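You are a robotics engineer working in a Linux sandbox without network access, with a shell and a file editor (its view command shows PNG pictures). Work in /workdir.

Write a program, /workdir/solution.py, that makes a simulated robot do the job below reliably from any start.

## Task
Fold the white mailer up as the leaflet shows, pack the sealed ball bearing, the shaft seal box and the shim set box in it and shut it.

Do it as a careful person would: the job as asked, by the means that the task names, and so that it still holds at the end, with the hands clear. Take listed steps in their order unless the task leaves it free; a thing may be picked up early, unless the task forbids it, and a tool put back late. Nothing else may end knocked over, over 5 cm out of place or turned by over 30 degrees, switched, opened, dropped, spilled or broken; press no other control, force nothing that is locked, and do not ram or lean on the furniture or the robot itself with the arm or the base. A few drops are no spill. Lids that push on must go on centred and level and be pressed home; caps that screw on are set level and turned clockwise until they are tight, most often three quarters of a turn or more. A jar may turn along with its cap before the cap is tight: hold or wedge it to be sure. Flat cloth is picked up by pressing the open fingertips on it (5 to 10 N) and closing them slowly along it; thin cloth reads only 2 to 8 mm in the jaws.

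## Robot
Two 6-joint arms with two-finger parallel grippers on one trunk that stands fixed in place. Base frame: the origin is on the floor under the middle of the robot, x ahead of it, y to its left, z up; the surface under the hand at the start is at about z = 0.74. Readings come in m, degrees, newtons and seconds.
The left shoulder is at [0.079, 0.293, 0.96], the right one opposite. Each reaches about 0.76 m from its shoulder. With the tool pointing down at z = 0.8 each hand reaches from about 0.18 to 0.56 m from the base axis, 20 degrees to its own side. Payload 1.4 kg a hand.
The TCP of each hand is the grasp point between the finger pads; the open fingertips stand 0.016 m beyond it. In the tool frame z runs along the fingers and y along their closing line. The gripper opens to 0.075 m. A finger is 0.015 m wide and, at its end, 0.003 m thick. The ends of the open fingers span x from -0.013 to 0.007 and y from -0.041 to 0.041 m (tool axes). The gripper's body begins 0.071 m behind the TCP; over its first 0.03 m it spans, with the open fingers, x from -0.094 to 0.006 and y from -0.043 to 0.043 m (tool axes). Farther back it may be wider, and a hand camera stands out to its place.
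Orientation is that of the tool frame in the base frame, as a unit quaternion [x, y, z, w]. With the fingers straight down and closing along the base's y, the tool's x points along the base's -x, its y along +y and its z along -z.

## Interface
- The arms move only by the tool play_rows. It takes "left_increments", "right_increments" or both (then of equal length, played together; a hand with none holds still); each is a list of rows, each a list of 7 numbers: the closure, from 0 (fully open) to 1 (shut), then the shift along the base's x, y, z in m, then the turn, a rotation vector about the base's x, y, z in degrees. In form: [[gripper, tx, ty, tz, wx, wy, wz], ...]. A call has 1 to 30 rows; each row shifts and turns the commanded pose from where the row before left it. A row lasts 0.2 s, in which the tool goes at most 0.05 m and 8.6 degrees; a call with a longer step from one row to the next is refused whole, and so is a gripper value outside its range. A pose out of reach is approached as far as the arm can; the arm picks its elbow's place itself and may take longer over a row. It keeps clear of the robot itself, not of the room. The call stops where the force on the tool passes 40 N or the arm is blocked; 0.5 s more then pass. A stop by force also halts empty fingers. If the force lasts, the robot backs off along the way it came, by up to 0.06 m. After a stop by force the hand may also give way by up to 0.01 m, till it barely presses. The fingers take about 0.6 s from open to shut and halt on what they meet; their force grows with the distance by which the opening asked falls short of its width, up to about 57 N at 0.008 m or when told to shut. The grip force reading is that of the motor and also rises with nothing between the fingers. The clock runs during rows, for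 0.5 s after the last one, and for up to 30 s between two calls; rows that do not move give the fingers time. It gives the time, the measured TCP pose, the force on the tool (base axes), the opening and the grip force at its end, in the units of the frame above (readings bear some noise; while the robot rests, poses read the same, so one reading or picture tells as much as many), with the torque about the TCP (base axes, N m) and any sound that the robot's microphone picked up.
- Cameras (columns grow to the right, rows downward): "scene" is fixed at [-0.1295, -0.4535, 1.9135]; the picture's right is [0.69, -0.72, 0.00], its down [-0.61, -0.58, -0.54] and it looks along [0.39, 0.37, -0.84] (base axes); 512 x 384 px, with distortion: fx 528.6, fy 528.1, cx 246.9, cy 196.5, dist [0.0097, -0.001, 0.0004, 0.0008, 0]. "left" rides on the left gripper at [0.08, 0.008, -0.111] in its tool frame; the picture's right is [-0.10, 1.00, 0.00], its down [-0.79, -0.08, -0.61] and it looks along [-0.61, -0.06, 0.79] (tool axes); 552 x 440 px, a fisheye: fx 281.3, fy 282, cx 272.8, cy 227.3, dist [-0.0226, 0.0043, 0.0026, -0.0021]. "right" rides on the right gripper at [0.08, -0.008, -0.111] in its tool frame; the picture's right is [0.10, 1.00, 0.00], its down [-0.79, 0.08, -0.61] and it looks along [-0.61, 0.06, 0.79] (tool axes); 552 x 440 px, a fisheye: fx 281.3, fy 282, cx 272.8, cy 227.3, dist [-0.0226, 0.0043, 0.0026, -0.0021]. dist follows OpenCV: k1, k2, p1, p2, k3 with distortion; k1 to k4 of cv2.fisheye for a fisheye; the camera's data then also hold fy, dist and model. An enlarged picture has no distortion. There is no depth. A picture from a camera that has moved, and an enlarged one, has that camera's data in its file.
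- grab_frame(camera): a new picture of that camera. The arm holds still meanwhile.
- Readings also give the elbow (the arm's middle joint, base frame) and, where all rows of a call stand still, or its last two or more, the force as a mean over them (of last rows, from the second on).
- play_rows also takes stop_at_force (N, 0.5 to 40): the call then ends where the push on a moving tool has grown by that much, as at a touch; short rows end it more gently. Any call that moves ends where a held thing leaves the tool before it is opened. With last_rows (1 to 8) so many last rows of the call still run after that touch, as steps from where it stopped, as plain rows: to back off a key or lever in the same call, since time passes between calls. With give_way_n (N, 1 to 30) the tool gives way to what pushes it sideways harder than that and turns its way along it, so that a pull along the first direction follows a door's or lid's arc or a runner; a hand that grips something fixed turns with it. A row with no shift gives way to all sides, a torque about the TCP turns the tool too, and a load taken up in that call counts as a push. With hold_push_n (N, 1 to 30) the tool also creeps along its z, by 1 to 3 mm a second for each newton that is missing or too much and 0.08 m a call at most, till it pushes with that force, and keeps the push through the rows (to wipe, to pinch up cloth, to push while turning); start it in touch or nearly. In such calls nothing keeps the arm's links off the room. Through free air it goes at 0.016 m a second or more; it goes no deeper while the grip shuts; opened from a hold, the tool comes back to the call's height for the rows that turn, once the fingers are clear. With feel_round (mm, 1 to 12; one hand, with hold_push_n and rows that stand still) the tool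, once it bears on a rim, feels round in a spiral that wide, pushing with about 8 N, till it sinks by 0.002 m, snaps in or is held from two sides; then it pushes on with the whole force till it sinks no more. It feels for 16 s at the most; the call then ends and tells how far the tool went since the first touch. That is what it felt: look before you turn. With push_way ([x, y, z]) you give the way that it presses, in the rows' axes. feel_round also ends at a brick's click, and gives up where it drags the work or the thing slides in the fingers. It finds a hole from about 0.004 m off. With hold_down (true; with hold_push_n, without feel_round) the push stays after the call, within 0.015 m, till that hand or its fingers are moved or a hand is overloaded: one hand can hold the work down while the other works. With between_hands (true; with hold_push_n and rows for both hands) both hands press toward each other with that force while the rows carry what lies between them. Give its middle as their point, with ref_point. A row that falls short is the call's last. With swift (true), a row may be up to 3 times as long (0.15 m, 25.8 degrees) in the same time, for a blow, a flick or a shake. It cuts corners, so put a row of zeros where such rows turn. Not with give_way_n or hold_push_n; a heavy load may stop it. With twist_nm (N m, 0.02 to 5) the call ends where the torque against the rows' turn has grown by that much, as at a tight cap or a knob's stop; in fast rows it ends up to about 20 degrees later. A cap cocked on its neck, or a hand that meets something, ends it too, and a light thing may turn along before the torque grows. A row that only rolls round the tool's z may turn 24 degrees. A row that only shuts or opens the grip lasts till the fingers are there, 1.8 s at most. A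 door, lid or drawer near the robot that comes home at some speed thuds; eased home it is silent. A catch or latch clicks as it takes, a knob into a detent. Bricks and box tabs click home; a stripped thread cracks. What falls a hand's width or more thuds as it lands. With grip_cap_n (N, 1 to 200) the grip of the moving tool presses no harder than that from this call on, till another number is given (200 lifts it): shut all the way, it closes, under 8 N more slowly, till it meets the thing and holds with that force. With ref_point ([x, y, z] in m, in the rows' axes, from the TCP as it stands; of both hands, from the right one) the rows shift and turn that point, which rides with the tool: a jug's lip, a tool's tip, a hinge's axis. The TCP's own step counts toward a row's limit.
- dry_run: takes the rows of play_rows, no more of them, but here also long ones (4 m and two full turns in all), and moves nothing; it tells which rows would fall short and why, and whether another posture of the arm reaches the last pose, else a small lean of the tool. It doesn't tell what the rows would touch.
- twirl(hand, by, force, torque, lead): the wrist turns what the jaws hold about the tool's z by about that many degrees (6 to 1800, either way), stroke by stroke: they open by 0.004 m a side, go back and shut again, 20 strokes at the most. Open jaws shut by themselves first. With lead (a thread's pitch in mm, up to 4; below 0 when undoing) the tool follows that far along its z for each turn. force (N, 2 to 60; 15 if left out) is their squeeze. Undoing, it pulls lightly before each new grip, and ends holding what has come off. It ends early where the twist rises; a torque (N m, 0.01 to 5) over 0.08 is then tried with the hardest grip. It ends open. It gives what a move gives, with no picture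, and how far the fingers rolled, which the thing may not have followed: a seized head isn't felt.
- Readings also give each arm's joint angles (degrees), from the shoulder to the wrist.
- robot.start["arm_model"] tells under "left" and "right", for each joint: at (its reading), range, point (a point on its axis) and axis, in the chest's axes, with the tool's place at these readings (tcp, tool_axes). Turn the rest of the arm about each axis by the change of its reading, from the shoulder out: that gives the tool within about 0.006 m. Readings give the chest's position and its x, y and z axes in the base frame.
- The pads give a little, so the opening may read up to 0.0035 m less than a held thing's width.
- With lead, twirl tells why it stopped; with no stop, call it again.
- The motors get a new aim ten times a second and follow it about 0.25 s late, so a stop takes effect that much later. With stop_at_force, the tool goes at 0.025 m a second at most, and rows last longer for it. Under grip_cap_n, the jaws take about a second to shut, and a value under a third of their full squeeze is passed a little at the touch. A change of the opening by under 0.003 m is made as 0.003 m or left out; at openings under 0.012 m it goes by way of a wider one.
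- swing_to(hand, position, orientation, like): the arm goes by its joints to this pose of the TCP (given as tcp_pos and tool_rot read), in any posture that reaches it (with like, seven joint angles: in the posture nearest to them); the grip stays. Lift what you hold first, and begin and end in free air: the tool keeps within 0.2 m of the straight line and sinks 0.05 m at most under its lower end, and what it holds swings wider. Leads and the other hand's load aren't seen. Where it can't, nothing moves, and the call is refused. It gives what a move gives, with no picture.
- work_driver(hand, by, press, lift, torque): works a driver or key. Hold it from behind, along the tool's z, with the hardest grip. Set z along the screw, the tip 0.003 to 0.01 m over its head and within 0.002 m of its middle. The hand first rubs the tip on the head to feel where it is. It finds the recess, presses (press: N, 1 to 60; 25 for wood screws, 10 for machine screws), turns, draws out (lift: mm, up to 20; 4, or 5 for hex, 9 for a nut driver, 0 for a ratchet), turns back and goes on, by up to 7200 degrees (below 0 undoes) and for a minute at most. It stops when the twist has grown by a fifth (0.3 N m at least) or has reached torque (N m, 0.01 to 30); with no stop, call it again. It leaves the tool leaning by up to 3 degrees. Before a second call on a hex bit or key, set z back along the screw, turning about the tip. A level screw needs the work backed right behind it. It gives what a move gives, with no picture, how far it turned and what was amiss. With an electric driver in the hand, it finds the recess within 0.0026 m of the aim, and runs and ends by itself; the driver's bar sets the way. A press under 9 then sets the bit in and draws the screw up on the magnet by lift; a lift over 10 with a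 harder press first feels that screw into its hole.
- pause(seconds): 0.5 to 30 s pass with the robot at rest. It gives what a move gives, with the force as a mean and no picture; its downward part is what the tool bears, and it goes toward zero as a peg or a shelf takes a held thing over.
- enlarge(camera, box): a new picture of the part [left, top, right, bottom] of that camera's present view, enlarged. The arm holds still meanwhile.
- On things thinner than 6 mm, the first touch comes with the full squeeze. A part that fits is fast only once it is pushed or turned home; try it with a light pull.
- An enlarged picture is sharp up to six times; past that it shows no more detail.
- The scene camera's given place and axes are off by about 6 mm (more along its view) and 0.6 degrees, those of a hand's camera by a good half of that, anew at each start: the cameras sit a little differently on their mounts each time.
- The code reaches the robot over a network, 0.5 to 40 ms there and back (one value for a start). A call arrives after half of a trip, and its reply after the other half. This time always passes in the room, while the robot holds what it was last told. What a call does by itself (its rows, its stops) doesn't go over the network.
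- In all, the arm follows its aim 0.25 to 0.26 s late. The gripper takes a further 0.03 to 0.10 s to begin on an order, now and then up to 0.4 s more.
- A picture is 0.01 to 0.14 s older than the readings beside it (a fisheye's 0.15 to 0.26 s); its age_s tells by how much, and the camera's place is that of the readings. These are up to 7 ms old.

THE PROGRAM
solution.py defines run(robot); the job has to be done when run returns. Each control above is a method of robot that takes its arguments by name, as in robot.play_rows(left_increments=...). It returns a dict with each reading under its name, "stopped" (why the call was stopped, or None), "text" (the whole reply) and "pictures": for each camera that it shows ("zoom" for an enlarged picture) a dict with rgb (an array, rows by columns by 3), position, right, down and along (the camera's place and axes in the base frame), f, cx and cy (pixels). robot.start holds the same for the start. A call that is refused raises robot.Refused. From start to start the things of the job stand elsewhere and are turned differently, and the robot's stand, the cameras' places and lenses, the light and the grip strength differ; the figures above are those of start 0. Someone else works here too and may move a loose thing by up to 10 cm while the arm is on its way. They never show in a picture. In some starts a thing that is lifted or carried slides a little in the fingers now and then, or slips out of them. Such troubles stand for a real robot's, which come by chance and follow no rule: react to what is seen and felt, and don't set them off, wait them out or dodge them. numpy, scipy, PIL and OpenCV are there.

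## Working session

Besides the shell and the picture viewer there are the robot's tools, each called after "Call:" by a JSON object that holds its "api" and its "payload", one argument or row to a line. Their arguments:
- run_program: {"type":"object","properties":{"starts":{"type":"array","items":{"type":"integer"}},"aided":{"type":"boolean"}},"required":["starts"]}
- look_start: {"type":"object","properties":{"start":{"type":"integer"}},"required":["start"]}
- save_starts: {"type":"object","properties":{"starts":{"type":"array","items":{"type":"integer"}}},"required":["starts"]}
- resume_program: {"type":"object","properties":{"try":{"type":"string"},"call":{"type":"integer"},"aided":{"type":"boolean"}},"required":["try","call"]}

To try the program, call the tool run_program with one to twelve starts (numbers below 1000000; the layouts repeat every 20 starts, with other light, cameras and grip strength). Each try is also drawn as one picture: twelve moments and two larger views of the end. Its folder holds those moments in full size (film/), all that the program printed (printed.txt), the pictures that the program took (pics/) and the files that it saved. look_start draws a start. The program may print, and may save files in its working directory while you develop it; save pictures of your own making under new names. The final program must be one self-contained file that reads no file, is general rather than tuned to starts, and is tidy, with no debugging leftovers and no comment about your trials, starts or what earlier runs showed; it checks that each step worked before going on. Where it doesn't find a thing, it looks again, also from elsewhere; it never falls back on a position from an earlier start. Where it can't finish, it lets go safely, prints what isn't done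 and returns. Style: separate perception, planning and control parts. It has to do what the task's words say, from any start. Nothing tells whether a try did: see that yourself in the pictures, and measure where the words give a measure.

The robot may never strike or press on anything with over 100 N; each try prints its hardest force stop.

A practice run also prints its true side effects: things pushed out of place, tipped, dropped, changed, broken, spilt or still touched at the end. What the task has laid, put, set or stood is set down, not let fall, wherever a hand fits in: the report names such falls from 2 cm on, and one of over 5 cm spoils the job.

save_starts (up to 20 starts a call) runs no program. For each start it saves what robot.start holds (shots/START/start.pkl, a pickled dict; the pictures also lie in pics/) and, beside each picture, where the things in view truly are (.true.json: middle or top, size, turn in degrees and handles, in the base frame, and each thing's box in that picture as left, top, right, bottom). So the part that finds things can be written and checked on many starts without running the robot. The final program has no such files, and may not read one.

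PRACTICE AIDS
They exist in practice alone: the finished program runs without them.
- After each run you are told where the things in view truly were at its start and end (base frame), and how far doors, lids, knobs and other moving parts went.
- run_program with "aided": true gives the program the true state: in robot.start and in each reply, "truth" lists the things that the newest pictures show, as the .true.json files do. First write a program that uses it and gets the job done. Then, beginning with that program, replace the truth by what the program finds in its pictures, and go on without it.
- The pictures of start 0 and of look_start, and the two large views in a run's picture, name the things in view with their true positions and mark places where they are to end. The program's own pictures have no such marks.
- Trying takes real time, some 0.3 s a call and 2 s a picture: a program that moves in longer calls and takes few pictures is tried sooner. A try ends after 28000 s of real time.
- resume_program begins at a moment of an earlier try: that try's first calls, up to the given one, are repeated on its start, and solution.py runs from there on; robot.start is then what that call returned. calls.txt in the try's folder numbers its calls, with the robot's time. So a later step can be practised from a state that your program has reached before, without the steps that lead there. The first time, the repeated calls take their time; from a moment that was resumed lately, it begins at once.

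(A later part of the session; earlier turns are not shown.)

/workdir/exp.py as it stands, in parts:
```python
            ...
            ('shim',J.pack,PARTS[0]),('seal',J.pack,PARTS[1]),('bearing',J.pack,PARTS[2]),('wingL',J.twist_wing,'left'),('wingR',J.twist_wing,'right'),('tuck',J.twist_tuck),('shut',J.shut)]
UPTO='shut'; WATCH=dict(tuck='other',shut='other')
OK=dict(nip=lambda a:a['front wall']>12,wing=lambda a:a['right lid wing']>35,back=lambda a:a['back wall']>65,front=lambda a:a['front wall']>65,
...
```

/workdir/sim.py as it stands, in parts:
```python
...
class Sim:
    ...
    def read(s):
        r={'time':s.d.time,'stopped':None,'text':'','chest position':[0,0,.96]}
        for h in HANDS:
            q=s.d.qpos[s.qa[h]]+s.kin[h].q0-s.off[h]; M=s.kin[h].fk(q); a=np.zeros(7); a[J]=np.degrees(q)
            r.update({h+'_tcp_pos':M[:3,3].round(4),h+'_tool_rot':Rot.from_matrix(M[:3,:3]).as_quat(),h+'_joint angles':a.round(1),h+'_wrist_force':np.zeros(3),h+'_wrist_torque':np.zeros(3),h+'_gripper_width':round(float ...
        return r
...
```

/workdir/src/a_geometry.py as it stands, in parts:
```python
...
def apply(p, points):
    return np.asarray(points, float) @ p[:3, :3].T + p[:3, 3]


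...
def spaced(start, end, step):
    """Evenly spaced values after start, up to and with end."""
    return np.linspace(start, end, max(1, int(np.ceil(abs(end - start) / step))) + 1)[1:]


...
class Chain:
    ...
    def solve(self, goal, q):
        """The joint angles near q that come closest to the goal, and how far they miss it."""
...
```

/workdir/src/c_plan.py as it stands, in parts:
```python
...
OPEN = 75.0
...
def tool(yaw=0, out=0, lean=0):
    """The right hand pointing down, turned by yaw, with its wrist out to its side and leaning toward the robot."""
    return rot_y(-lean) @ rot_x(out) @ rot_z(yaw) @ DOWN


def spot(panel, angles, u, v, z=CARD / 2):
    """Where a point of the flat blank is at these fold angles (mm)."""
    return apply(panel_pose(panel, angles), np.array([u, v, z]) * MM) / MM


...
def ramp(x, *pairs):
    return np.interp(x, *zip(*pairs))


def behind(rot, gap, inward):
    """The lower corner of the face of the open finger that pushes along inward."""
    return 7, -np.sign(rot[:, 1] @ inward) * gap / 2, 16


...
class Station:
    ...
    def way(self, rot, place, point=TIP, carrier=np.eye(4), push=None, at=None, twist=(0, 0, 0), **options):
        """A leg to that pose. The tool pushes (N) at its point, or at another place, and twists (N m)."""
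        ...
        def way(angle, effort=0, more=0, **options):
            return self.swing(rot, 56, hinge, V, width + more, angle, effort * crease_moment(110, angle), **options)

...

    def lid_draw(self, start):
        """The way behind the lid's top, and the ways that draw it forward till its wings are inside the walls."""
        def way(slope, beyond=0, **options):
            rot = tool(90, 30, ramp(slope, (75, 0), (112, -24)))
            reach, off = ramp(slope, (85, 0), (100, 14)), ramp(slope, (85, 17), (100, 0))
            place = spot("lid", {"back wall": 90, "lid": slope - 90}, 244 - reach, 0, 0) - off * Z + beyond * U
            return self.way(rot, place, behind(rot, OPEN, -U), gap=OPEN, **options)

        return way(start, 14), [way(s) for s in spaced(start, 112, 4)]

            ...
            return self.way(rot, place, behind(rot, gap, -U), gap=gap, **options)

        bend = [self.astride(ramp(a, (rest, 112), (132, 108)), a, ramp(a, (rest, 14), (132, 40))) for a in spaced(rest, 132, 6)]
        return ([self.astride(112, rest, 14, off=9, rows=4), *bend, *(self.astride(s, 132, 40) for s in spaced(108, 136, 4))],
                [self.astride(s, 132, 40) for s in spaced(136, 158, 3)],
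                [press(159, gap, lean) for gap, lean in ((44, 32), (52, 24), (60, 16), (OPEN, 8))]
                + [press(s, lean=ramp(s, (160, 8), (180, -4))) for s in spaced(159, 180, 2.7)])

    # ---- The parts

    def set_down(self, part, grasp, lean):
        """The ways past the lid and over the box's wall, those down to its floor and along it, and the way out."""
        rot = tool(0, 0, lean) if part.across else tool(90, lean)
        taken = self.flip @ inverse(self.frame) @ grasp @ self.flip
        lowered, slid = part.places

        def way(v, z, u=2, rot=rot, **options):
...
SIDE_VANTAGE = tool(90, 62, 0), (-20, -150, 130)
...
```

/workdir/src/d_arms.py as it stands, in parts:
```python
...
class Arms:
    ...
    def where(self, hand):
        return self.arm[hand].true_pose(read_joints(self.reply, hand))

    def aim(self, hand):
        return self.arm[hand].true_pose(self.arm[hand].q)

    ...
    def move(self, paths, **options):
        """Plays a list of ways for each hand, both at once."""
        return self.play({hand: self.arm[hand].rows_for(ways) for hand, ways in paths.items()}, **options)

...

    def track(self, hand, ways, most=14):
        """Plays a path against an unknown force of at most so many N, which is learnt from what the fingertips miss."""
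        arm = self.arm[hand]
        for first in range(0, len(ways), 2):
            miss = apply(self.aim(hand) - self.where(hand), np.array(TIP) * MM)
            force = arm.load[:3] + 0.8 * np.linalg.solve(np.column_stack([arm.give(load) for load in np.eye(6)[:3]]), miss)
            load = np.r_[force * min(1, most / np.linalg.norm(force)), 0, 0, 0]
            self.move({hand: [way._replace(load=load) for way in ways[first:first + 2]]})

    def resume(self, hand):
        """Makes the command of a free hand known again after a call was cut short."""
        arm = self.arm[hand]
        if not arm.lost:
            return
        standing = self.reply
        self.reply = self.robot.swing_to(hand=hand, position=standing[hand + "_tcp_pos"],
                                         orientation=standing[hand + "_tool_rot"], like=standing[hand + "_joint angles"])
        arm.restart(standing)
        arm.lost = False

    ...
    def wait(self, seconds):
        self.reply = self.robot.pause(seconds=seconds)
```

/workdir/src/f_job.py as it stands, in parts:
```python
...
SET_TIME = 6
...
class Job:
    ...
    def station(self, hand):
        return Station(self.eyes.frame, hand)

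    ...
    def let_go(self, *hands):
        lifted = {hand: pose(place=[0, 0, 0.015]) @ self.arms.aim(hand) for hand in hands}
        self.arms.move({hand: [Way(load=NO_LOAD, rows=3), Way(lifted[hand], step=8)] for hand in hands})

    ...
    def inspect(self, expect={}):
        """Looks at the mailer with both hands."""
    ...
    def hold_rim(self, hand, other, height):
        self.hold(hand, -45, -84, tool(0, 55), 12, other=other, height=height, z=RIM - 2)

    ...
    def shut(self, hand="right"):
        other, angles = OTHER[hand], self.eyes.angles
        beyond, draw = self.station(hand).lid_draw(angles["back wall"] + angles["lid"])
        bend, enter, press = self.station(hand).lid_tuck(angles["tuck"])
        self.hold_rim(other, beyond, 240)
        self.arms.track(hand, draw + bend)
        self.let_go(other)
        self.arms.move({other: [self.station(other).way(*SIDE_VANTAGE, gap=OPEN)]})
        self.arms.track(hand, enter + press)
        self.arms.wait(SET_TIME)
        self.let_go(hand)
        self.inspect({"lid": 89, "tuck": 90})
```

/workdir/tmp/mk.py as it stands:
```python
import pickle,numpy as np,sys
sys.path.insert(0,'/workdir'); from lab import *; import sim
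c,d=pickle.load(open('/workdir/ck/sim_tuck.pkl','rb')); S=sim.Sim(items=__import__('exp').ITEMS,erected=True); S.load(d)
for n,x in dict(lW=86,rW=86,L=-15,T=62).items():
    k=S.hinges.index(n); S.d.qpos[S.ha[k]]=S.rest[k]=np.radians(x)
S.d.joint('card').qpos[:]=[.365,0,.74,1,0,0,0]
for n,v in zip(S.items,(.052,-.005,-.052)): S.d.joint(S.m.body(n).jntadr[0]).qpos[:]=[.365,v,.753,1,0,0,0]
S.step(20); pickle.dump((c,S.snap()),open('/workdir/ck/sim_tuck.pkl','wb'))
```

```bash
cd /workdir && sed -n 1,66p sim.py | cut -c1-330
```

```text
"""own rough offline model (from measurements) with a fake robot API, for checking motions"""
import mujoco, pickle, copy
from dev import *
from model import PANELS, NAMES, TH
from scipy.spatial import ConvexHull
f=lambda v:' '.join(f'{x:.6g}' for x in np.ravel(v))
def boxv(a,b): return np.array([[x,y,z] for x in (a[0],b[0]) for y in (a[1],b[1]) for z in (a[2],b[2])],float)
def cylv(c,r,z0,z1,n=10): return np.array([[c[0]+r*np.cos(t),c[1]+r*np.sin(t),z] for t in np.arange(n)*2*np.pi/n for z in (z0,z1)])
FING=np.array([(-5,0,16),(7,0,16),(-5,2.6,16),(7,2.6,16),(7,0,-60),(7,24,-48),(7,24,-60),(-85,0,-52),(-85,24,-52),(-85,0,-60),(-85,24,-60)],float)
HAND={'palm':boxv((-94,-43,-88),(6,43,-62)),'motor':cylv((-44.5,0),29,-200,-88),'stick':boxv((-16,-5,-116),(70,5,-106)),'cam':boxv((68,-14,-124),(96,14,-96))}
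HL={'F':190,'B':190,'L':175,'T':165,'FE':57,'BE':57,'O':123,'I':117,'W':110}
class Refused(Exception): pass
class Sim:
    Refused=Refused
    def __init__(s,pose=(.33,0,0),err=0.,seed=0,share=.62,stiff=1.15,mu=.7,items=(),start=11,erected=False):
        rng=np.random.default_rng(seed); st=pickle.load(open(f'/workdir/shots/{start}/start.pkl','rb')); s.model=st['arm_model']
        s.kin={h:Kin(st['arm_model'][h],np.array([0,0,.96])) for h in HANDS}; s.share=share
        s.off={h:np.radians(rng.normal(0,1,6)*err*np.array([.15,.1,.12,.3,.3,.3])) for h in HANDS}
        s.V={}; A=[]; act=[]; eq=[]; W=[]
        def mesh(n,V,extra=''): s.V[n]=np.array(V); A.append(f'<mesh name="{n}" vertex="{f(V)}"/>'); return f'<geom name="{n}" type="mesh" mesh="{n}" {extra}/>'
        for h,bit in zip(HANDS,(2,4)):
            K=s.kin[h]; x=''; ct=f'contype="{bit}" conaffinity="1" priority="1"'
            for j in range(6):
                x+=f'<body name="{h}{j}" gravcomp="1"><inertial pos="{f(K.pt[min(j+1,5)])}" mass="{[.5,1,.7,.3,.3,.4][j]}" diaginertia=".001 .001 .001"/><joint name="{h}{j}" pos="{f(K.pt[j])}" axis="{f(K.ax[j])}" armature=".03" damping="{[5,5,5,1,1,1][j]}" frictionloss="{DEAD[j]*KP[j]}" solimpfriction=".999 .9999 .001" solreffri
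                act.append(f'<position name="{h}{j}" joint="{h}{j}" kp="{KP[j]}"/>')
            for n,V in HAND.items(): x+=mesh(f'{h[0]}_{n}',ap(K.M,V/1e3),ct+' friction=".5"')
            for sg,n in ((1,'p'),(-1,'m')):
                x+=f'<body name="{h}{n}" gravcomp="1"><inertial pos="{f(K.M[:3,3])}" mass=".05" diaginertia="1e-5 1e-5 1e-5"/><joint name="{h}{n}" type="slide" axis="{f(sg*K.M[:3,1])}" range="0 .0375" solreflimit=".004 1" solimplimit=".99 .999 .001" damping="300" armature=".2"/>'+mesh(f'{h[0]}_f{n}',ap(K.M,FING*[1,sg,1]/1e3),ct+
                act.append(f'<position name="{h}{n}" joint="{h}{n}" kp="14000" forcerange="-57 57"/>')
            eq.append(f'<joint joint1="{h}p" joint2="{h}m" solref=".004 1" solimp=".99 .999 .001"/>'); W.append(x+'</body>'*6)
        s.hinges=[n for n in PANELS if n!='base']; s.M0=np.array([stiff*HL[n if n in HL else ('I' if n[1:]=='T' else n[1:])]/1e3 for n in s.hinges]); s.k=s.M0/np.radians(6); s.emax=np.full(len(s.k),np.radians(6))
        def body(n):
            par,pt,ax,out=PANELS[n]; V=np.array([(u/1e3,v/1e3,z) for u,v in out for z in (0,TH)])
            if n[1:] in ('T','I'): V[:,1]=np.sign(V[:,1])*np.clip(abs(V[:,1]),*((.1615,.1679) if n[1]=='T' else (.168,.2287)))
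            g=mesh('c_'+n,V,'density="1750" friction=".43"')
            if par is None: x=f'<body name="base" gravcomp=".9" pos="{pose[0]} {pose[1]} .74" euler="0 0 {np.radians(pose[2])}"><joint type="free" name="card" armature="0"/>'
            else:
                k=s.k[s.hinges.index(n)]; x=f'<body name="{n}" gravcomp=".9"><joint name="{n}" pos="{pt[0]/1e3} {pt[1]/1e3} {TH/2}" axis="{ax[0]} {ax[1]} 0" stiffness="{k}" damping="{k*.1}" armature="2e-5" frictionloss="{k*.06}" solimpfriction=".9999 .9999 .001" solreffriction=".004 1" range="-2.2 3.08"/>'
            return x+g+''.join(body(c) for c in PANELS if PANELS[c][0]==n)+'</body>'
        W.append(body('base')); s.items=[i[0] for i in items]
        for n,p,yaw in items:
            V,ms={'sealed ball bearing':(cylv((0,0),27.5,-10,10,16),.2),'shaft seal box':(boxv((-25,-25,-9),(25,25,9)),.03),'shim set box':(boxv((-35,-20,-8.5),(35,20,8.5)),.05)}[n]
            W.append(f'<body name="{n}" pos="{p[0]} {p[1]} .7505" euler="0 0 {np.radians(yaw)}"><freejoint/>'+mesh('i_'+n,V/1e3,f'mass="{ms}" friction=".45"')+'</body>')
        xml=f'''<mujoco><compiler angle="radian" autolimits="true"/><option timestep=".001" integrator="implicitfast" cone="elliptic" impratio="10" noslip_iterations="{4 if erected else 0}"/><default><geom solref=".005 1" solimp=".98 .995 .001"/></default><asset>{''.join(A)}</asset>
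<worldbody><geom name="table" type="plane" size="1 1 .1" pos="0 0 .74" friction=".43"/>{''.join(W)}</worldbody><contact>{''.join(f'<exclude body1="base" body2="{a}{b}"/>' for a in 'lr' for b in ('FE','BE'))}{''.join(f'<exclude body1="{x}" body2="{y}"/>' for a in 'lr' for x in (a+'O',a+'T',a+'I') for y in (a+'FE',a+'BE','F','B','
        s.m=m=mujoco.MjModel.from_xml_string(xml); s.d=d=mujoco.MjData(m)
        s.qa={h:[m.joint(f'{h}{j}').qposadr[0] for j in range(6)] for h in HANDS}; s.ca={h:m.actuator(f'{h}0').id for h in HANDS}
        s.ha=np.array([m.joint(n).qposadr[0] for n in s.hinges]); s.hj=np.array([m.joint(n).id for n in s.hinges]); s.hd=m.jnt_dofadr[s.hj]; n=len(s.ha); s.rest=np.zeros(n); s.anchor=np.zeros(n); s.sg=np.ones(n); s.latched=set()
        s.q={h:s.kin[h].q0.copy() for h in HANDS}; s.cmd={h:s.kin[h].M.copy() for h in HANDS}; s.w={h:.0375 for h in HANDS}
        for h in HANDS:
            d.qpos[s.qa[h]]=s.off[h]; d.ctrl[s.ca[h]:s.ca[h]+6]=s.off[h]; d.ctrl[s.ca[h]+6:s.ca[h]+8]=.0375
            for n in 'pm': d.qpos[m.joint(h+n).qposadr[0]]=.0375
        s.ims=[]; s.touch={}; s.view=(-35,30); s.warn=set(); s.step(5); s.start=dict(s.read(),arm_model=s.model,truth=s.truth(),sim=True)
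    def step(s,n=1):
        m,d=s.m,s.d
        for _ in range(n):
            mujoco.mj_step(m,d,20); th=d.qpos[s.ha]; y=np.radians(17)
            flip=(th-s.rest)*s.sg<-y; s.anchor[flip]=s.rest[flip]; s.sg[flip]*=-1
            s.rest=s.sg*np.maximum(s.sg*s.rest,s.sg*s.anchor+s.share*(s.sg*(th-s.anchor)-y)); m.qpos_spring[s.ha]=s.rest
            s.emax=np.maximum(s.emax,abs(th-s.rest)); k=s.M0*(.75+.25*s.emax/np.radians(45))/s.emax; m.jnt_stiffness[s.hj]=k; m.dof_damping[s.hd]=k*.1+2e-3; m.dof_frictionloss[s.hd]=k*.06
            for sd in 'lr':
                ix=[s.hinges.index(sd+c) for c in 'OTI']+([s.hinges.index(c) for c in('F','B',sd+'FE',sd+'BE')] if len(s.latched)==2 else [])
                if sd not in s.latched and th[ix].sum()>4.3:
                    p=ap(inv(s.body('base')),ap(s.body(sd+'I'),[0,(.229 if sd=='l' else -.229),TH/2]))
                    if abs(abs(p[1])-.0917)<.005 and p[2]<.008 and abs(th[ix[0]]-np.pi/2)<.12: s.latched.add(sd)
                if sd in s.latched:
```

```bash
cd /workdir && python3 - <<'E'
p='src/c_plan.py'; s=open(p).read()
a=s.index('    def lid_draw('); b=s.index('    # ---- The parts')
s=s[:a]+'''    def on_lid(self, slope, reach, lean, gap=OPEN, off=0 * Z, push=0 * Z, **options):
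        """The far fingertip on the lid, that far (mm) from the tuck's crease, and near the hand that holds the box."""
        rot, place = tool(90, 30, lean), spot("lid", {"back wall": 90, "lid": slope - 90}, 244 - reach, 40, 0)
        return self.way(rot, place + off, behind(rot, gap, -U), gap=gap, push=push, **options)

    def astride(self, slope, angle, reach, off=0, **options):
        """The near fingertip on the tuck as well."""
        angles = {"back wall": 90, "lid": slope - 90, "tuck": angle}
        span = spot("lid", angles, 244 - reach, 0, 0) - spot("tuck", angles, 244 + 40, 0, -off)
        return self.on_lid(slope, reach, np.degrees(np.arctan2(span[2], span[0])), np.linalg.norm(span), **options)

    def lid_tuck(self, start, rest):
        """The way behind the lid, the ways that bend the tuck, and those that put it in behind the front wall."""
        def draw(slope, beyond=0):
            return self.on_lid(slope, ramp(slope, (85, 0), (100, 14)), ramp(slope, (75, 0), (115, -20)),
                               off=beyond * U - ramp(slope, (85, 17), (100, 0)) * Z, push=ramp(slope, (start, 0), (115, -1.5)) * U)

        def bend(angle):
            return self.astride(ramp(angle, (rest, 115), (132, 112)), angle, ramp(angle, (rest, 14), (132, 40)),
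                                push=ramp(angle, (rest, -1.5), (132, 3)) * U - ramp(angle, (rest, 1), (132, 8)) * Z)

        def lower(slope):
            return self.astride(slope, 132, 40, push=ramp(slope, (112, 3), (128, 0)) * U - ramp(slope, (112, 8), (128, 5)) * Z)

        return (draw(start, 14),
                [*map(draw, spaced(start, 115, 4)), self.astride(115, rest, 14, 9, push=-1.5 * U, rows=4),
                 *map(bend, [*spaced(rest, 132, 6), 132, 132, 132]), *map(lower, spaced(112, 134, 4))],
                [*map(lower, spaced(134, 158, 3)),
                 *(self.on_lid(159, 40, lean, gap, push=-4 * Z) for gap, lean in ((44, 32), (52, 24), (60, 16), (OPEN, 8))),
                 *(self.on_lid(s, 40, ramp(s, (160, 8), (180, -4)), push=-5 * Z) for s in spaced(159, 180, 2.7))])

'''+s[b:]
open(p,'w').write(s)
p='src/d_arms.py'; s=open(p).read()
a=s.index('    def track('); b=s.index('    def resume(')
s=s[:a]+'''    def track(self, hand, ways):
        """Plays a path whose loads are guesses: they are corrected, by 8 N at most, from what the fingertips miss."""
        arm, planned = self.arm[hand], ways[0].load
        for first in range(0, len(ways), 2):
            miss, part = apply(self.aim(hand) - self.where(hand), np.array(TIP) * MM), ways[first:first + 2]
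            give = np.column_stack([arm.give(load) for load in np.eye(6)[:3]])
            more = np.clip((arm.load - planned)[:3] + 0.8 * np.linalg.solve(give, miss), -8, 8)
            self.move({hand: [way._replace(load=way.load + np.r_[more, 0, 0, 0]) for way in part]})
            planned = part[-1].load

'''+s[b:]
open(p,'w').write(s)
p='src/f_job.py'; s=open(p).read()
a=s.index('        beyond, draw = self.station(hand).lid_draw')
s=s[:a]+'''        beyond, bend, enter = self.station(hand).lid_tuck(angles["back wall"] + angles["lid"], angles["tuck"])
        self.hold_rim(other, beyond, 240)
        self.arms.track(hand, bend)
        self.let_go(other)
        self.arms.move({other: [self.station(other).way(*SIDE_VANTAGE, gap=OPEN)]})
        self.arms.track(hand, enter)
        self.arms.wait(SET_TIME)
        self.let_go(hand)
        self.inspect({"lid": 89, "tuck": 90})
'''
open(p,'w').write(s)
E
cat > tmp/f.sh <<'E'
sed -e 's/ b|i_[a-z ]*:[0-9]*//g' -e 's/ \(ball\|seal\|set\)=[-0-9,]*//g' | cut -c1-${1:-200}
E
python3 tmp/mk.py; python3 exp.py shut -v=88,8 2>&1 | sh tmp/f.sh
```

```text
-- shut
[82] go l(-47,83,76) e(-2,0,-1) w-0 r(68,46,164) e(-2,1,-2) w75  WARN {'arms 14'}
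[84] hold l(-43,82,65) e(2,-1,-0) w-0 L=-17 box=367,0,0,y0,t0 lT|lp:14
[86] 273 r(41,46,171) e(1,1,-0) w75 L=-8 box=368,0,0,y0,t0 lT|lp:14
[88] 273 r(24,45,176) e(-0,-0,-1) w75 L=1 lT|lp:13 L|rm:1
[90] 273 r(11,45,179) e(1,-1,-0) w75 BW=92 L=7 lT|lp:13 L|rm:1
[92] 273 r(-4,45,178) e(-0,-0,-1) w75 L=15 lT|lp:13 L|rm:1
[94] 273 r(-15,45,175) e(1,-1,-1) w75 L=21 lT|lp:12 L|rm:2
[96] 273 r(-8,44,168) e(-4,-1,-1) w50 L=25 box=368,-0,0,y0,t0 lT|lp:14 L|rm:2
[98] 273 r(-5,42,160) e(-4,-3,-3) w50 T=75 box=369,-0,0,y0,t0 lT|lp:15 T|rp:2 L|rm:2
[100] 273 r(0,42,154) e(-1,-3,-3) w49 T=86 box=373,1,0,y1,t0 lT|lp:14 T|rp:3
[102] 273 r(4,43,150) e(-0,-2,-3) w46 L=28 T=93 box=378,3,0,y2,t0 lT|lp:15 T|rp:4
[104] 273 r(10,45,148) e(1,-0,-0) w42 LLW=88 T=101 box=382,5,0,y3,t0 lT|lp:7 T|rp:4 L|rm:4
[106] 273 r(16,47,146) e(2,2,2) w38 BW=90 T=110 box=384,8,0,y4,t0 lT|lp:9 T|rp:6 L|rm:3
[108] 273 r(18,49,145) e(2,3,3) w36 LLW=91 T=117 box=385,9,0,y5,t0 lT|lp:9 T|rp:7 L|rm:7
[110] 273 r(18,49,144) e(3,4,2) w36 box=386,10,0,y5,t0 lT|lp:16 T|rp:7 L|rm:7 lW|lm:1
[112] 273 r(5,48,134) e(-1,3,-2) w36 LLW=96 L=39 T=115 lT|lp:8 lW|lm:1 T|rp:6 L|rm:9
[114] 273 r(-4,47,126) e(-2,2,-2) w36 BW=92 LLW=99 L=44 T=113 box=387,10,0,y5,t0 lT|lp:16 lW|lm:1 T|rp:6 L|rm:8
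[116] 273 r(-12,45,119) e(-2,0,-1) w36 LLW=102 L=50 T=108 box=387,10,0,y6,t0 lT|lp:16 lW|lm:1 T|rp:6 L|rm:6
[117] let_go l(-44,87,80) e(1,4,-1) w-0 LLW=95 lT|lp:12 lW|lm:1 T|rp:6 L|rm:6
[119] 275 l(-21,150,129) e(-1,0,-1) w75 LLW=89 T=106 lW|lm:1 T|rp:5 L|rm:7
[121] 276 r(-20,45,108) e(-5,-1,-3) w36 L=57 T=103 T|rp:5 L|rm:7
[123] 276 r(-23,45,103) e(-3,-0,-0) w35 BW=90 L=63 T=99 T|rp:9 L|rm:5 F|T:9
[125] 276 r(-21,46,103) e(2,1,8) w35 T=101 box=390,11,0,y6,t0 T|rp:10 L|rm:5 F|T:10
[127] 276 r(-25,44,80) e(1,-1,-6) w35 L=75 box=392,12,0,y6,t0 T|rp:13 L|rm:6 F|T:11
[129] 276 r(-30,39,84) e(7,-7,-2) w52 L=73 L|rm:3 F|T:3
[131] 276 r(-44,40,92) e(5,-5,0) w75 L=71 box=389,13,0,y5,t0 F|T:3 L|rm:2
[133] 276 r(-53,42,85) e(-1,-3,-2) w75 BW=92 L=77 T=99 box=384,15,0,y4,t0 L|rm:4 F|T:3
[135] 276 r(-57,44,80) e(-4,-1,-2) w75 L=81 T=97 box=381,16,0,y4,t0 L|rm:3 F|T:2
[137] 276 r(-59,45,76) e(-5,-0,-1) w75 L=85 T=93 box=379,17,0,y4,t0 L|rm:3 F|T:3
[139] 276 r(-60,45,71) e(-5,0,-1) w75 L=90 T=89 box=378,17,0,y3,t0 L|rm:3 F|T:2
[141] let_go r(-59,47,86) e(-4,1,-0) w75 box=377,17,0,y3,t0 L|rm:2 F|T:2
[142] inspect l(69,170,199) e(-1,-0,-1) w75 r(70,-171,200) e(0,-1,1) w75 L=88 T=91 box=375,17,0,y2,t0 F|T:2
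== shut done: call 142 t=240 BW=91 FW=90 LBE=90 LFE=90 LIW=90 LLW=89 LOW=90 LWT=90 L=88 RBE=90 RFE=90 RIW=90 RLW=87 ROW=90 RWT=90 T=91 box=375,17,0,y2,t0
```

```bash
cd /workdir && sed -i "s/WATCH=dict(tuck='other',shut='other')/WATCH=dict(shut='own')/" exp.py && cat solution.py
```

```text
import sys; sys.path.insert(0,'/workdir'); from exp import run
```

Call:
{"api": "resume_program", "payload": {
  "try": "050_start11",
  "call": 374,
  "aided": true
}}

```text
start 11: the program ran to its end; ended at 776 s after 66 calls; force stops 0; side effects: none; picture: runs/051_start11/film.png
truly, at the start (base frame, m): white mailer middle [0.331, -0.001, 0.741], turned -90.0 degrees; sealed ball bearing middle [0.477, 0.334, 0.75], turned -121.0 degrees; white mailer inside top [0.335, -0.001, 0.743], turned -90.0 degrees; shaft seal box middle [0.584, -0.193, 0.749], turned -78.0 degrees; shim set box middle [0.42, -0.291, 0.748], turned 17.0 degrees; white mailer right outer wall middle [0.331, -0.131, 0.741], turned to 0.0 degrees (shut 90.0, open 0.0); white mailer right wall top middle [0.331, -0.166, 0.741], turned to 0.0 degrees (shut 90.0, open 0.0); white mailer right front ear middle [0.239, -0.123, 0.741], turned to -0.0 degrees (shut 90.0, open 0.0); white mailer right inner wall middle [0.331, -0.2, 0.741], turned to 0.0 degrees (shut 90.0, open 0.0); white mailer right back ear middle [0.423, -0.123, 0.741], turned to 0.0 degrees (shut 90.0, open 0.0); white mailer left front ear middle [0.24, 0.122, 0.741], turned to -0.0 degrees (shut 90.0, open 0.0); white mailer front wall middle [0.238, -0.001, 0.741], turned to 0.0 degrees (shut 90.0, open 0.0); white mailer left outer wall middle [0.331, 0.129, 0.741], turned to 0.0 degrees (shut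 90.0, open 0.0); white mailer left wall top middle [0.331, 0.164, 0.741], turned to 0.0 degrees (shut 90.0, open 0.0); white mailer back wall middle [0.424, -0.001, 0.741], turned to -0.0 degrees (shut 90.0, open 0.0); white mailer left inner wall middle [0.332, 0.198, 0.741], turned to 0.0 degrees (shut 90.0, open 0.0)
truly, at the end (base frame, m): white mailer middle [0.375, -0.006, 0.741], turned -89.0 degrees; sealed ball bearing middle [0.367, 0.046, 0.753], turned 153.0 degrees; white mailer inside top [0.379, -0.006, 0.743], turned -89.0 degrees; shaft seal box middle [0.372, -0.009, 0.752], turned 0.0 degrees; white mailer right lid wing middle [0.376, -0.093, 0.826], turned to 88.0 degrees (shut 90.0, open 0.0); white mailer left lid wing middle [0.373, 0.082, 0.826], turned to 88.0 degrees (shut 90.0, open 0.0); white mailer right wall top middle [0.376, -0.101, 0.805], turned to 89.0 degrees (shut 90.0, open 0.0); white mailer left wall top middle [0.373, 0.09, 0.804], turned to 93.8 degrees (shut 90.0, open 0.0); white mailer right outer wall middle [0.376, -0.104, 0.773], turned to 89.6 degrees (shut 90.0, open 0.0); white mailer lid middle [0.39, -0.005, 0.843], turned to 49.7 degrees (shut 90.0, open 0.0); white mailer left outer wall middle [0.373, 0.093, 0.773], turned to 89.6 degrees (shut 90.0, open 0.0); white mailer tuck flap middle [0.321, -0.006, 0.866], turned to 74.4 degrees (shut 90.0, open 0.0); white mailer front wall middle [0.313, -0.007, 0.773], turned to 90.7 degrees (shut 90.0, open 0.0); head bolt middle [0.445, 0.47, 0.769], turned 90.0 degrees; head bolt middle [0.395, 0.47, 0.769], turned 90.0 degrees; head bolt middle [0.495, 0.47, 0.769], turned 90.0 degrees
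truly, parts that move: white mailer right outer wall turns from 90 (shut) to 0 (open) degrees: 0 at the start, 0 to 89.6 on the way, 89.6 at the end; white mailer right wall top turns from 90 (shut) to 0 (open) degrees: 0 at the start, 0 to 89 on the way, 89 at the end; white mailer right front ear turns from 90 (shut) to 0 (open) degrees: -0 at the start, -0 to 89.6 on the way, 89.6 at the end; white mailer right inner wall turns from 90 (shut) to 0 (open) degrees: 0 at the start, 0 to 90.7 on the way, 90.4 at the end; white mailer right back ear turns from 90 (shut) to 0 (open) degrees: 0 at the start, 0 to 89.6 on the way, 89.5 at the end; white mailer left front ear turns from 90 (shut) to 0 (open) degrees: -0 at the start, -0 to 89.5 on the way, 89.5 at the end; white mailer front wall turns from 90 (shut) to 0 (open) degrees: 0 at the start, 0 to 91.2 on the way, 90.7 at the end; white mailer left outer wall turns from 90 (shut) to 0 (open) degrees: 0 at the start, 0 to 89.6 on the way, 89.6 at the end
```

```bash
cd /workdir && cat runs/051_start11/log.txt | sh tmp/f.sh 170
```

```text
-- shut
[377] go l(-45,81,78) e(-0,-1,-0) w0 r(64,45,166) e(-2,0,-1) w75 BW=90 FW=89 LBE=90 LFE=90 LIW=86 LLW=81 LOW=90 LWT=93 L=-15 RBE=90 RFE=90 RIW=91 RLW=79 ROW=90 RWT=89 T=6
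[379] hold l(-48,81,65) e(-3,-2,-1) w0 
[381] 273 r(40,44,171) e(4,-1,-1) w75 L=-8 
[383] 273 r(23,44,176) e(1,-1,-1) w75 L=2 
[385] 273 r(8,45,181) e(-1,-1,1) w75 L=10 
[387] 273 r(-7,45,181) e(-3,0,2) w75 L=19 
[389] 273 r(-19,46,179) e(-3,1,3) w75 L=26 RLW=81 
[391] 273 r(-7,41,167) e(-3,-4,-1) w50 T=66 box=366,1,0,y-2,t0  REACH {'right': (0.002, [37, 56, 39, 87, 49, -44])}
[393] 273 r(-9,41,156) e(-8,-4,-7) w50 LLW=84 L=31 RLW=85 T=76 
[395] 273 r(-5,41,151) e(-6,-4,-7) w50 T=91 
[397] 273 r(2,40,148) e(-3,-5,-5) w46 LLW=82 L=27 RLW=83 T=108 
[399] 273 r(9,40,145) e(1,-6,-3) w42 RLW=81 T=123 
[401] 273 r(26,47,143) e(13,1,-1) w37 L=15 RLW=79 T=136 
[403] 273 r(27,48,142) e(11,2,0) w34 T=139 
[405] 273 r(27,48,143) e(11,3,1) w34  
[407] 273 r(9,49,135) e(3,4,-0) w34 L=28 RLW=83 T=137 
[409] 273 r(1,48,135) e(3,3,7) w34 LLW=84 LWT=95 L=31 RLW=85 T=134 box=364,0,1,y-3,t0 
[411] 273 r(-1,48,132) e(9,3,13) w34 T=136 
[414] 275 l(-20,149,130) e(-0,-1,0) w75 LLW=87 L=38 RLW=87 T=133 
[416] 276 r(-27,47,106) e(-12,2,-6) w34 L=58 T=126 box=363,0,0,y-3,t0 
[418] 276 r(-32,47,96) e(-12,2,-7) w34 L=65 
[420] 276 r(-32,45,88) e(-8,0,-7) w34 L=69 box=365,-1,0,y-3,t0 
[422] 276 r(-28,45,83) e(-2,-0,-2) w34 LLW=89 L=72 RLW=89 T=124 box=371,-2,0,y-3,t0 
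[424] 276 r(-17,48,99) e(20,3,13) w52 L=57 T=108 box=379,-1,0,y-4,t0 
[426] 276 r(-38,48,98) e(11,3,6) w75 L=64 T=79 box=378,-1,0,y-4,t0 
[428] 276 r(-57,45,84) e(-5,0,-2) w75 L=78 box=371,-1,0,y-1,t0 
[430] 276 r(-58,46,82) e(-4,1,0) w75 L=81 T=76 
[432] 276 r(-58,46,79) e(-3,0,2) w75 L=84 T=68 
[434] 276 r(-59,46,78) e(-4,0,7) w75 FW=91 T=62 
  LOOK[439] True m218 sp1.6 at 368,-1,y1 off -7,5,y0.3 L=99/50 T=90/74 LWT=90/94 LIW=90/86 LLW=80/88 RLW=79/88 1.3s
== shut done: call 440 t=776 BW=90 FW=91 LBE=90 LFE=90 LIW=86 LLW=88 LOW=90 LWT=94 L=50 RBE=90 RFE=90 RIW=90 RLW=88 ROW=90 RWT=89 T=74 box=375,-6,0,y1,t0
```

```bash
cd /workdir && python3 - <<'E'
p='src/c_plan.py'; s=open(p).read()
a=s.index('    def astride('); b=s.index('    # ---- The parts')
s=s[:a]+'''    def astride(self, slope, angle, reach, off=0, **options):
        """The near fingertip on the tuck as well."""
        angles = {"back wall": 90, "lid": slope - 90, "tuck": angle}
        span = spot("lid", angles, 244 - reach, 0, 0) - spot("tuck", angles, 244 + ramp(angle, (90, 38), (130, 34)), 0, -off)
        return self.on_lid(slope, reach, np.degrees(np.arctan2(span[2], span[0])), np.linalg.norm(span), **options)

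    def lid_tuck(self, start, rest):
        """The way behind the lid, the ways that bend the tuck, those that put it in behind the front wall, and the last push."""
        def draw(slope, beyond=0):
            return self.on_lid(slope, ramp(slope, (85, 0), (100, 14)), ramp(slope, (75, 0), (115, -18)),
                               off=beyond * U - ramp(slope, (85, 17), (100, 0)) * Z, push=ramp(slope, (start, 0), (115, -1.2)) * U)

        def bend(angle):
            return self.astride(115, angle, ramp(angle, (rest, 14), (128, 40)),
                                push=ramp(angle, (rest, -1), (90, 1), (128, 1.5)) * U - ramp(angle, (rest, 0), (128, 6)) * Z)

        def lower(slope):
            return self.astride(slope, 128, 40, push=ramp(slope, (115, 1.5), (128, -0.5), (136, 0)) * U - ramp(slope, (130, 6), (140, 4)) * Z)

        return (draw(start, 14),
                [*map(draw, spaced(start, 115, 4)), self.astride(115, rest, 14, 9, push=-U, rows=4),
                 *map(bend, [*spaced(rest, 128, 6), 128, 128]), *map(lower, spaced(115, 136, 3.5))],
                [*map(lower, spaced(136, 163, 3.4)),
                 *(self.on_lid(slope, 40, lean, gap, push=-4.5 * Z) for slope, gap, lean in ((164, 38, 26), (165, 44, 15), (167, 52, 7), (169, OPEN, 2))),
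                 *(self.on_lid(slope, 40, -2, push=-5 * Z) for slope in spaced(169, 180, 2.8))],
                [self.on_lid(180, 40, -2, push=-14 * Z, rows=4)])

'''+s[b:]
open(p,'w').write(s)
p='src/d_arms.py'; s=open(p).read()
a=s.index('    def track('); b=s.index('    def resume(')
s=s[:a]+'''    def track(self, hand, ways, axes):
        """Plays a path whose loads are guesses: along some axes they are corrected by what the fingertips miss."""
        arm, more = self.arm[hand], np.zeros(6)
        for first in range(0, len(ways), 2):
            self.move({hand: [way._replace(load=way.load + more) for way in ways[first:first + 2]]})
            miss = apply(self.aim(hand) - self.where(hand), np.array(TIP) * MM)
            give = np.column_stack([arm.give(load) for load in np.eye(6)[axes]])
            more[axes] = np.clip(more[axes] + 0.6 * np.linalg.solve(give[axes], miss[axes]), -7, 7)

'''+s[b:]
open(p,'w').write(s)
p='src/f_job.py'; s=open(p).read()
a=s.index('        beyond, bend, enter = ')
s=s[:a]+'''        beyond, bend, enter, home = self.station(hand).lid_tuck(angles["back wall"] + angles["lid"], angles["tuck"])
        self.hold_rim(other, beyond, 240)
        self.arms.track(hand, bend, [0, 2])
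        self.let_go(other)
        self.arms.move({other: [self.station(other).way(*SIDE_VANTAGE, gap=OPEN)]})
        self.arms.track(hand, enter, [2])
        self.arms.move({hand: home})
        self.arms.wait(SET_TIME)
        self.let_go(hand)
        self.inspect({"lid": 89, "tuck": 90})
'''
open(p,'w').write(s)
E
sed -i "s/WATCH=dict(shut='own')/WATCH=dict(shut='other')/" exp.py; python3 tmp/mk.py; python3 exp.py shut -v=88,8 2>&1 | sh tmp/f.sh | tail -14
```

```text
[117] let_go l(-43,86,80) e(2,4,-0) w-0 LLW=90 box=394,10,0,y6,t0 lT|lp:6 lW|lm:1 T|rp:4
[119] 275 l(-21,150,129) e(-1,0,-1) w75 T=81 T|rp:4
[121] 276 r(-26,39,99) e(-7,-7,-12) w35 BW=93 L=67 T=68 L|rm:2 T|rp:2
[123] 276 r(-30,39,93) e(-6,-6,-9) w35 L=70 T|rp:1 L|rm:1
[125] 276 r(-33,40,85) e(-5,-5,-6) w35 L=74 box=394,10,0,y5,t0 T|rp:1
[127] 276 r(-34,41,74) e(-4,-4,-6) w35 L=79 T=70 T|rp:1 L|rm:2
[129] 276 r(-33,46,86) e(3,1,3) w44 L=73 T=65 box=393,11,0,y5,t0 T|rp:1 L|rm:2
[131] 276 r(-48,47,85) e(6,2,3) w75 L=76 box=391,12,0,y5,t0 L|rm:2
[133] 276 r(-51,47,78) e(3,2,0) w75 L=82 box=389,12,0,y4,t0 L|rm:2
[135] 276 r(-52,48,73) e(3,3,3) w75 L=85 box=389,13,0,y4,t0 L|rm:2
[137] 277 r(-54,48,70) e(1,2,0) w75 T=63 box=388,13,0,y4,t0 L|rm:25 F|T:4 F|L:15
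[139] let_go r(-51,51,92) e(4,6,7) w75 L=74 box=386,15,0,y4,t0 L|rm:8 F|L:4 F|T:3
[140] inspect l(69,170,199) e(-1,-0,-1) w75 r(71,-172,200) e(1,-2,1) w75 BW=90 L=23 RLW=88 T=65 box=385,14,0,y4,t0 T|rp:5
== shut done: call 140 t=239 BW=90 FW=90 LBE=90 LFE=90 LIW=90 LLW=89 LOW=90 LWT=90 L=23 RBE=90 RFE=90 RIW=90 RLW=88 ROW=90 RWT=90 T=65 box=385,14,0,y4,t0
```

Call:
{"api": "resume_program", "payload": {
  "try": "050_start11",
  "call": 374,
  "aided": true
}}

```text
start 11: the program ran to its end; ended at 776 s after 64 calls; force stops 0; side effects: none; picture: runs/052_start11/film.png
truly, at the start (base frame, m): white mailer middle [0.331, -0.001, 0.741], turned -90.0 degrees; sealed ball bearing middle [0.477, 0.334, 0.75], turned -121.0 degrees; white mailer inside top [0.335, -0.001, 0.743], turned -90.0 degrees; shaft seal box middle [0.584, -0.193, 0.749], turned -78.0 degrees; shim set box middle [0.42, -0.291, 0.748], turned 17.0 degrees; white mailer right outer wall middle [0.331, -0.131, 0.741], turned to 0.0 degrees (shut 90.0, open 0.0); white mailer right wall top middle [0.331, -0.166, 0.741], turned to 0.0 degrees (shut 90.0, open 0.0); white mailer right front ear middle [0.239, -0.123, 0.741], turned to -0.0 degrees (shut 90.0, open 0.0); white mailer right inner wall middle [0.331, -0.2, 0.741], turned to 0.0 degrees (shut 90.0, open 0.0); white mailer right back ear middle [0.423, -0.123, 0.741], turned to 0.0 degrees (shut 90.0, open 0.0); white mailer left front ear middle [0.24, 0.122, 0.741], turned to -0.0 degrees (shut 90.0, open 0.0); white mailer front wall middle [0.238, -0.001, 0.741], turned to 0.0 degrees (shut 90.0, open 0.0); white mailer left outer wall middle [0.331, 0.129, 0.741], turned to 0.0 degrees (shut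 90.0, open 0.0); white mailer left wall top middle [0.331, 0.164, 0.741], turned to 0.0 degrees (shut 90.0, open 0.0); white mailer back wall middle [0.424, -0.001, 0.741], turned to -0.0 degrees (shut 90.0, open 0.0); white mailer left inner wall middle [0.332, 0.198, 0.741], turned to 0.0 degrees (shut 90.0, open 0.0)
truly, at the end (base frame, m): white mailer left wall top middle [0.364, 0.097, 0.804], turned to 93.9 degrees (shut 90.0, open 0.0); white mailer right wall top middle [0.348, -0.092, 0.805], turned to 88.7 degrees (shut 90.0, open 0.0); white mailer left lid wing middle [0.364, 0.09, 0.779], turned to 89.0 degrees (shut 90.0, open 0.0); white mailer left outer wall middle [0.365, 0.101, 0.773], turned to 89.6 degrees (shut 90.0, open 0.0); white mailer right lid wing middle [0.349, -0.084, 0.779], turned to 89.1 degrees (shut 90.0, open 0.0); white mailer right outer wall middle [0.347, -0.096, 0.773], turned to 89.6 degrees (shut 90.0, open 0.0); white mailer right inner wall middle [0.348, -0.088, 0.774], turned to 90.6 degrees (shut 90.0, open 0.0); white mailer lid middle [0.356, 0.003, 0.802], turned to 91.0 degrees (shut 90.0, open 0.0); white mailer back wall middle [0.417, -0.003, 0.773], turned to 91.2 degrees (shut 90.0, open 0.0); white mailer front wall middle [0.294, 0.008, 0.773], turned to 89.2 degrees (shut 90.0, open 0.0); head bolt middle [0.445, 0.47, 0.769], turned 90.0 degrees; head bolt middle [0.395, 0.47, 0.769], turned 90.0 degrees; head bolt middle [0.495, 0.47, 0.769], turned 90.0 degrees; leaflet middle [0.734, 0.02, 0.873], turned -90.0 degrees; head bolt middle [0.345, 0.47, 0.769], turned 90.0 degrees; head bolt middle [0.295, 0.47, 0.769], turned 90.0 degrees
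truly, parts that move: white mailer right outer wall turns from 90 (shut) to 0 (open) degrees: 0 at the start, 0 to 89.6 on the way, 89.6 at the end; white mailer right wall top turns from 90 (shut) to 0 (open) degrees: 0 at the start, 0 to 88.8 on the way, 88.7 at the end; white mailer right front ear turns from 90 (shut) to 0 (open) degrees: -0 at the start, -0 to 89.5 on the way, 89.5 at the end; white mailer right inner wall turns from 90 (shut) to 0 (open) degrees: 0 at the start, 0 to 90.7 on the way, 90.6 at the end; white mailer right back ear turns from 90 (shut) to 0 (open) degrees: 0 at the start, 0 to 0 on the way, 0 at the end; white mailer left front ear turns from 90 (shut) to 0 (open) degrees: -0 at the start, -0 to 89.5 on the way, 89.5 at the end; white mailer front wall turns from 90 (shut) to 0 (open) degrees: 0 at the start, 0 to 89.5 on the way, 89.2 at the end; white mailer left outer wall turns from 90 (shut) to 0 (open) degrees: 0 at the start, 0 to 89.6 on the way, 89.6 at the end
```

```bash
cd /workdir && cat runs/052_start11/log.txt | sh tmp/f.sh 170 | tail -n +6
```

```text
[385] 273 r(8,44,178) e(-0,-1,-1) w75 L=10 
[387] 273 r(-7,44,177) e(-3,-1,-1) w75 L=18 
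[389] 273 r(-16,45,176) e(0,-1,1) w75 L=24 
[391] 273 r(-7,42,172) e(-4,-3,3) w48 L=26 RLW=82  REACH {'right': (0.004, [37, 56, 39, 87, 49, -44])}
[393] 273 r(-5,43,162) e(-3,-2,-1) w48 T=77 
[395] 273 r(-1,42,153) e(-1,-3,-4) w48 T=94 
[397] 273 r(2,42,149) e(-1,-3,-4) w45 T=106 
[399] 273 r(5,40,146) e(-1,-5,-2) w40 T=113 
[401] 273 r(9,41,145) e(-1,-4,0) w36 T=122 
[403] 273 r(15,41,140) e(3,-5,-3) w36 L=24 RLW=80 T=134 box=366,1,0,y-2,t0 
[405] 273 r(14,42,133) e(6,-3,-7) w34 L=26 RLW=82 T=141 
[407] 273 r(7,43,129) e(8,-2,-4) w34 LLW=84 LWT=95 L=31 RLW=85 box=365,0,1,y-2,t0 
[409] 273 r(2,39,127) e(11,-6,3) w34 box=360,-2,1,y-5,t0 
[411] 273 r(-1,39,123) e(12,-7,3) w34 LLW=86 L=35 box=359,-2,1,y-5,t0 
[414] 275 l(-20,150,130) e(-0,-0,-0) w75 L=38 RLW=87 box=354,0,0,y-5,t0 
[416] 276 r(-24,42,106) e(-5,-4,-5) w34 LLW=88 L=54 T=139 
[418] 276 r(-28,41,96) e(-5,-4,-5) w34 L=62 
[420] 276 r(-32,42,87) e(-5,-4,-4) w34 L=68 
[422] 276 r(-34,42,76) e(-4,-4,-4) w34 L=75 RLW=89 
[424] 276 r(-30,44,87) e(7,-1,3) w43 L=68 T=128 box=358,2,0,y-5,t0 
[426] 276 r(-42,45,84) e(12,0,2) w75 L=72 T=102 box=357,2,0,y-5,t0 
[428] 276 r(-47,45,76) e(8,-0,-2) w75 L=84 T=95 box=356,3,0,y-5,t0 
[430] 276 r(-48,45,72) e(7,-0,2) w75 L=87 T=93 
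[432] 277 r(-47,47,69) e(8,2,-1) w75 L=91 T=89 
  LOOK[437] True m286 sp1.5 at 350,7,y-4 off -6,3,y0.5 L=87/91 T=90/89 LWT=90/94 LIW=90/86 LLW=81/89 RLW=79/89 1.4s
== shut done: call 438 t=776 BW=91 FW=89 LBE=90 LFE=90 LIW=86 LLW=89 LOW=90 LWT=94 L=91 RBE=90 RFE=90 RIW=91 RLW=89 ROW=90 RWT=89 T=89 box=356,3,0,y-5,t0
```

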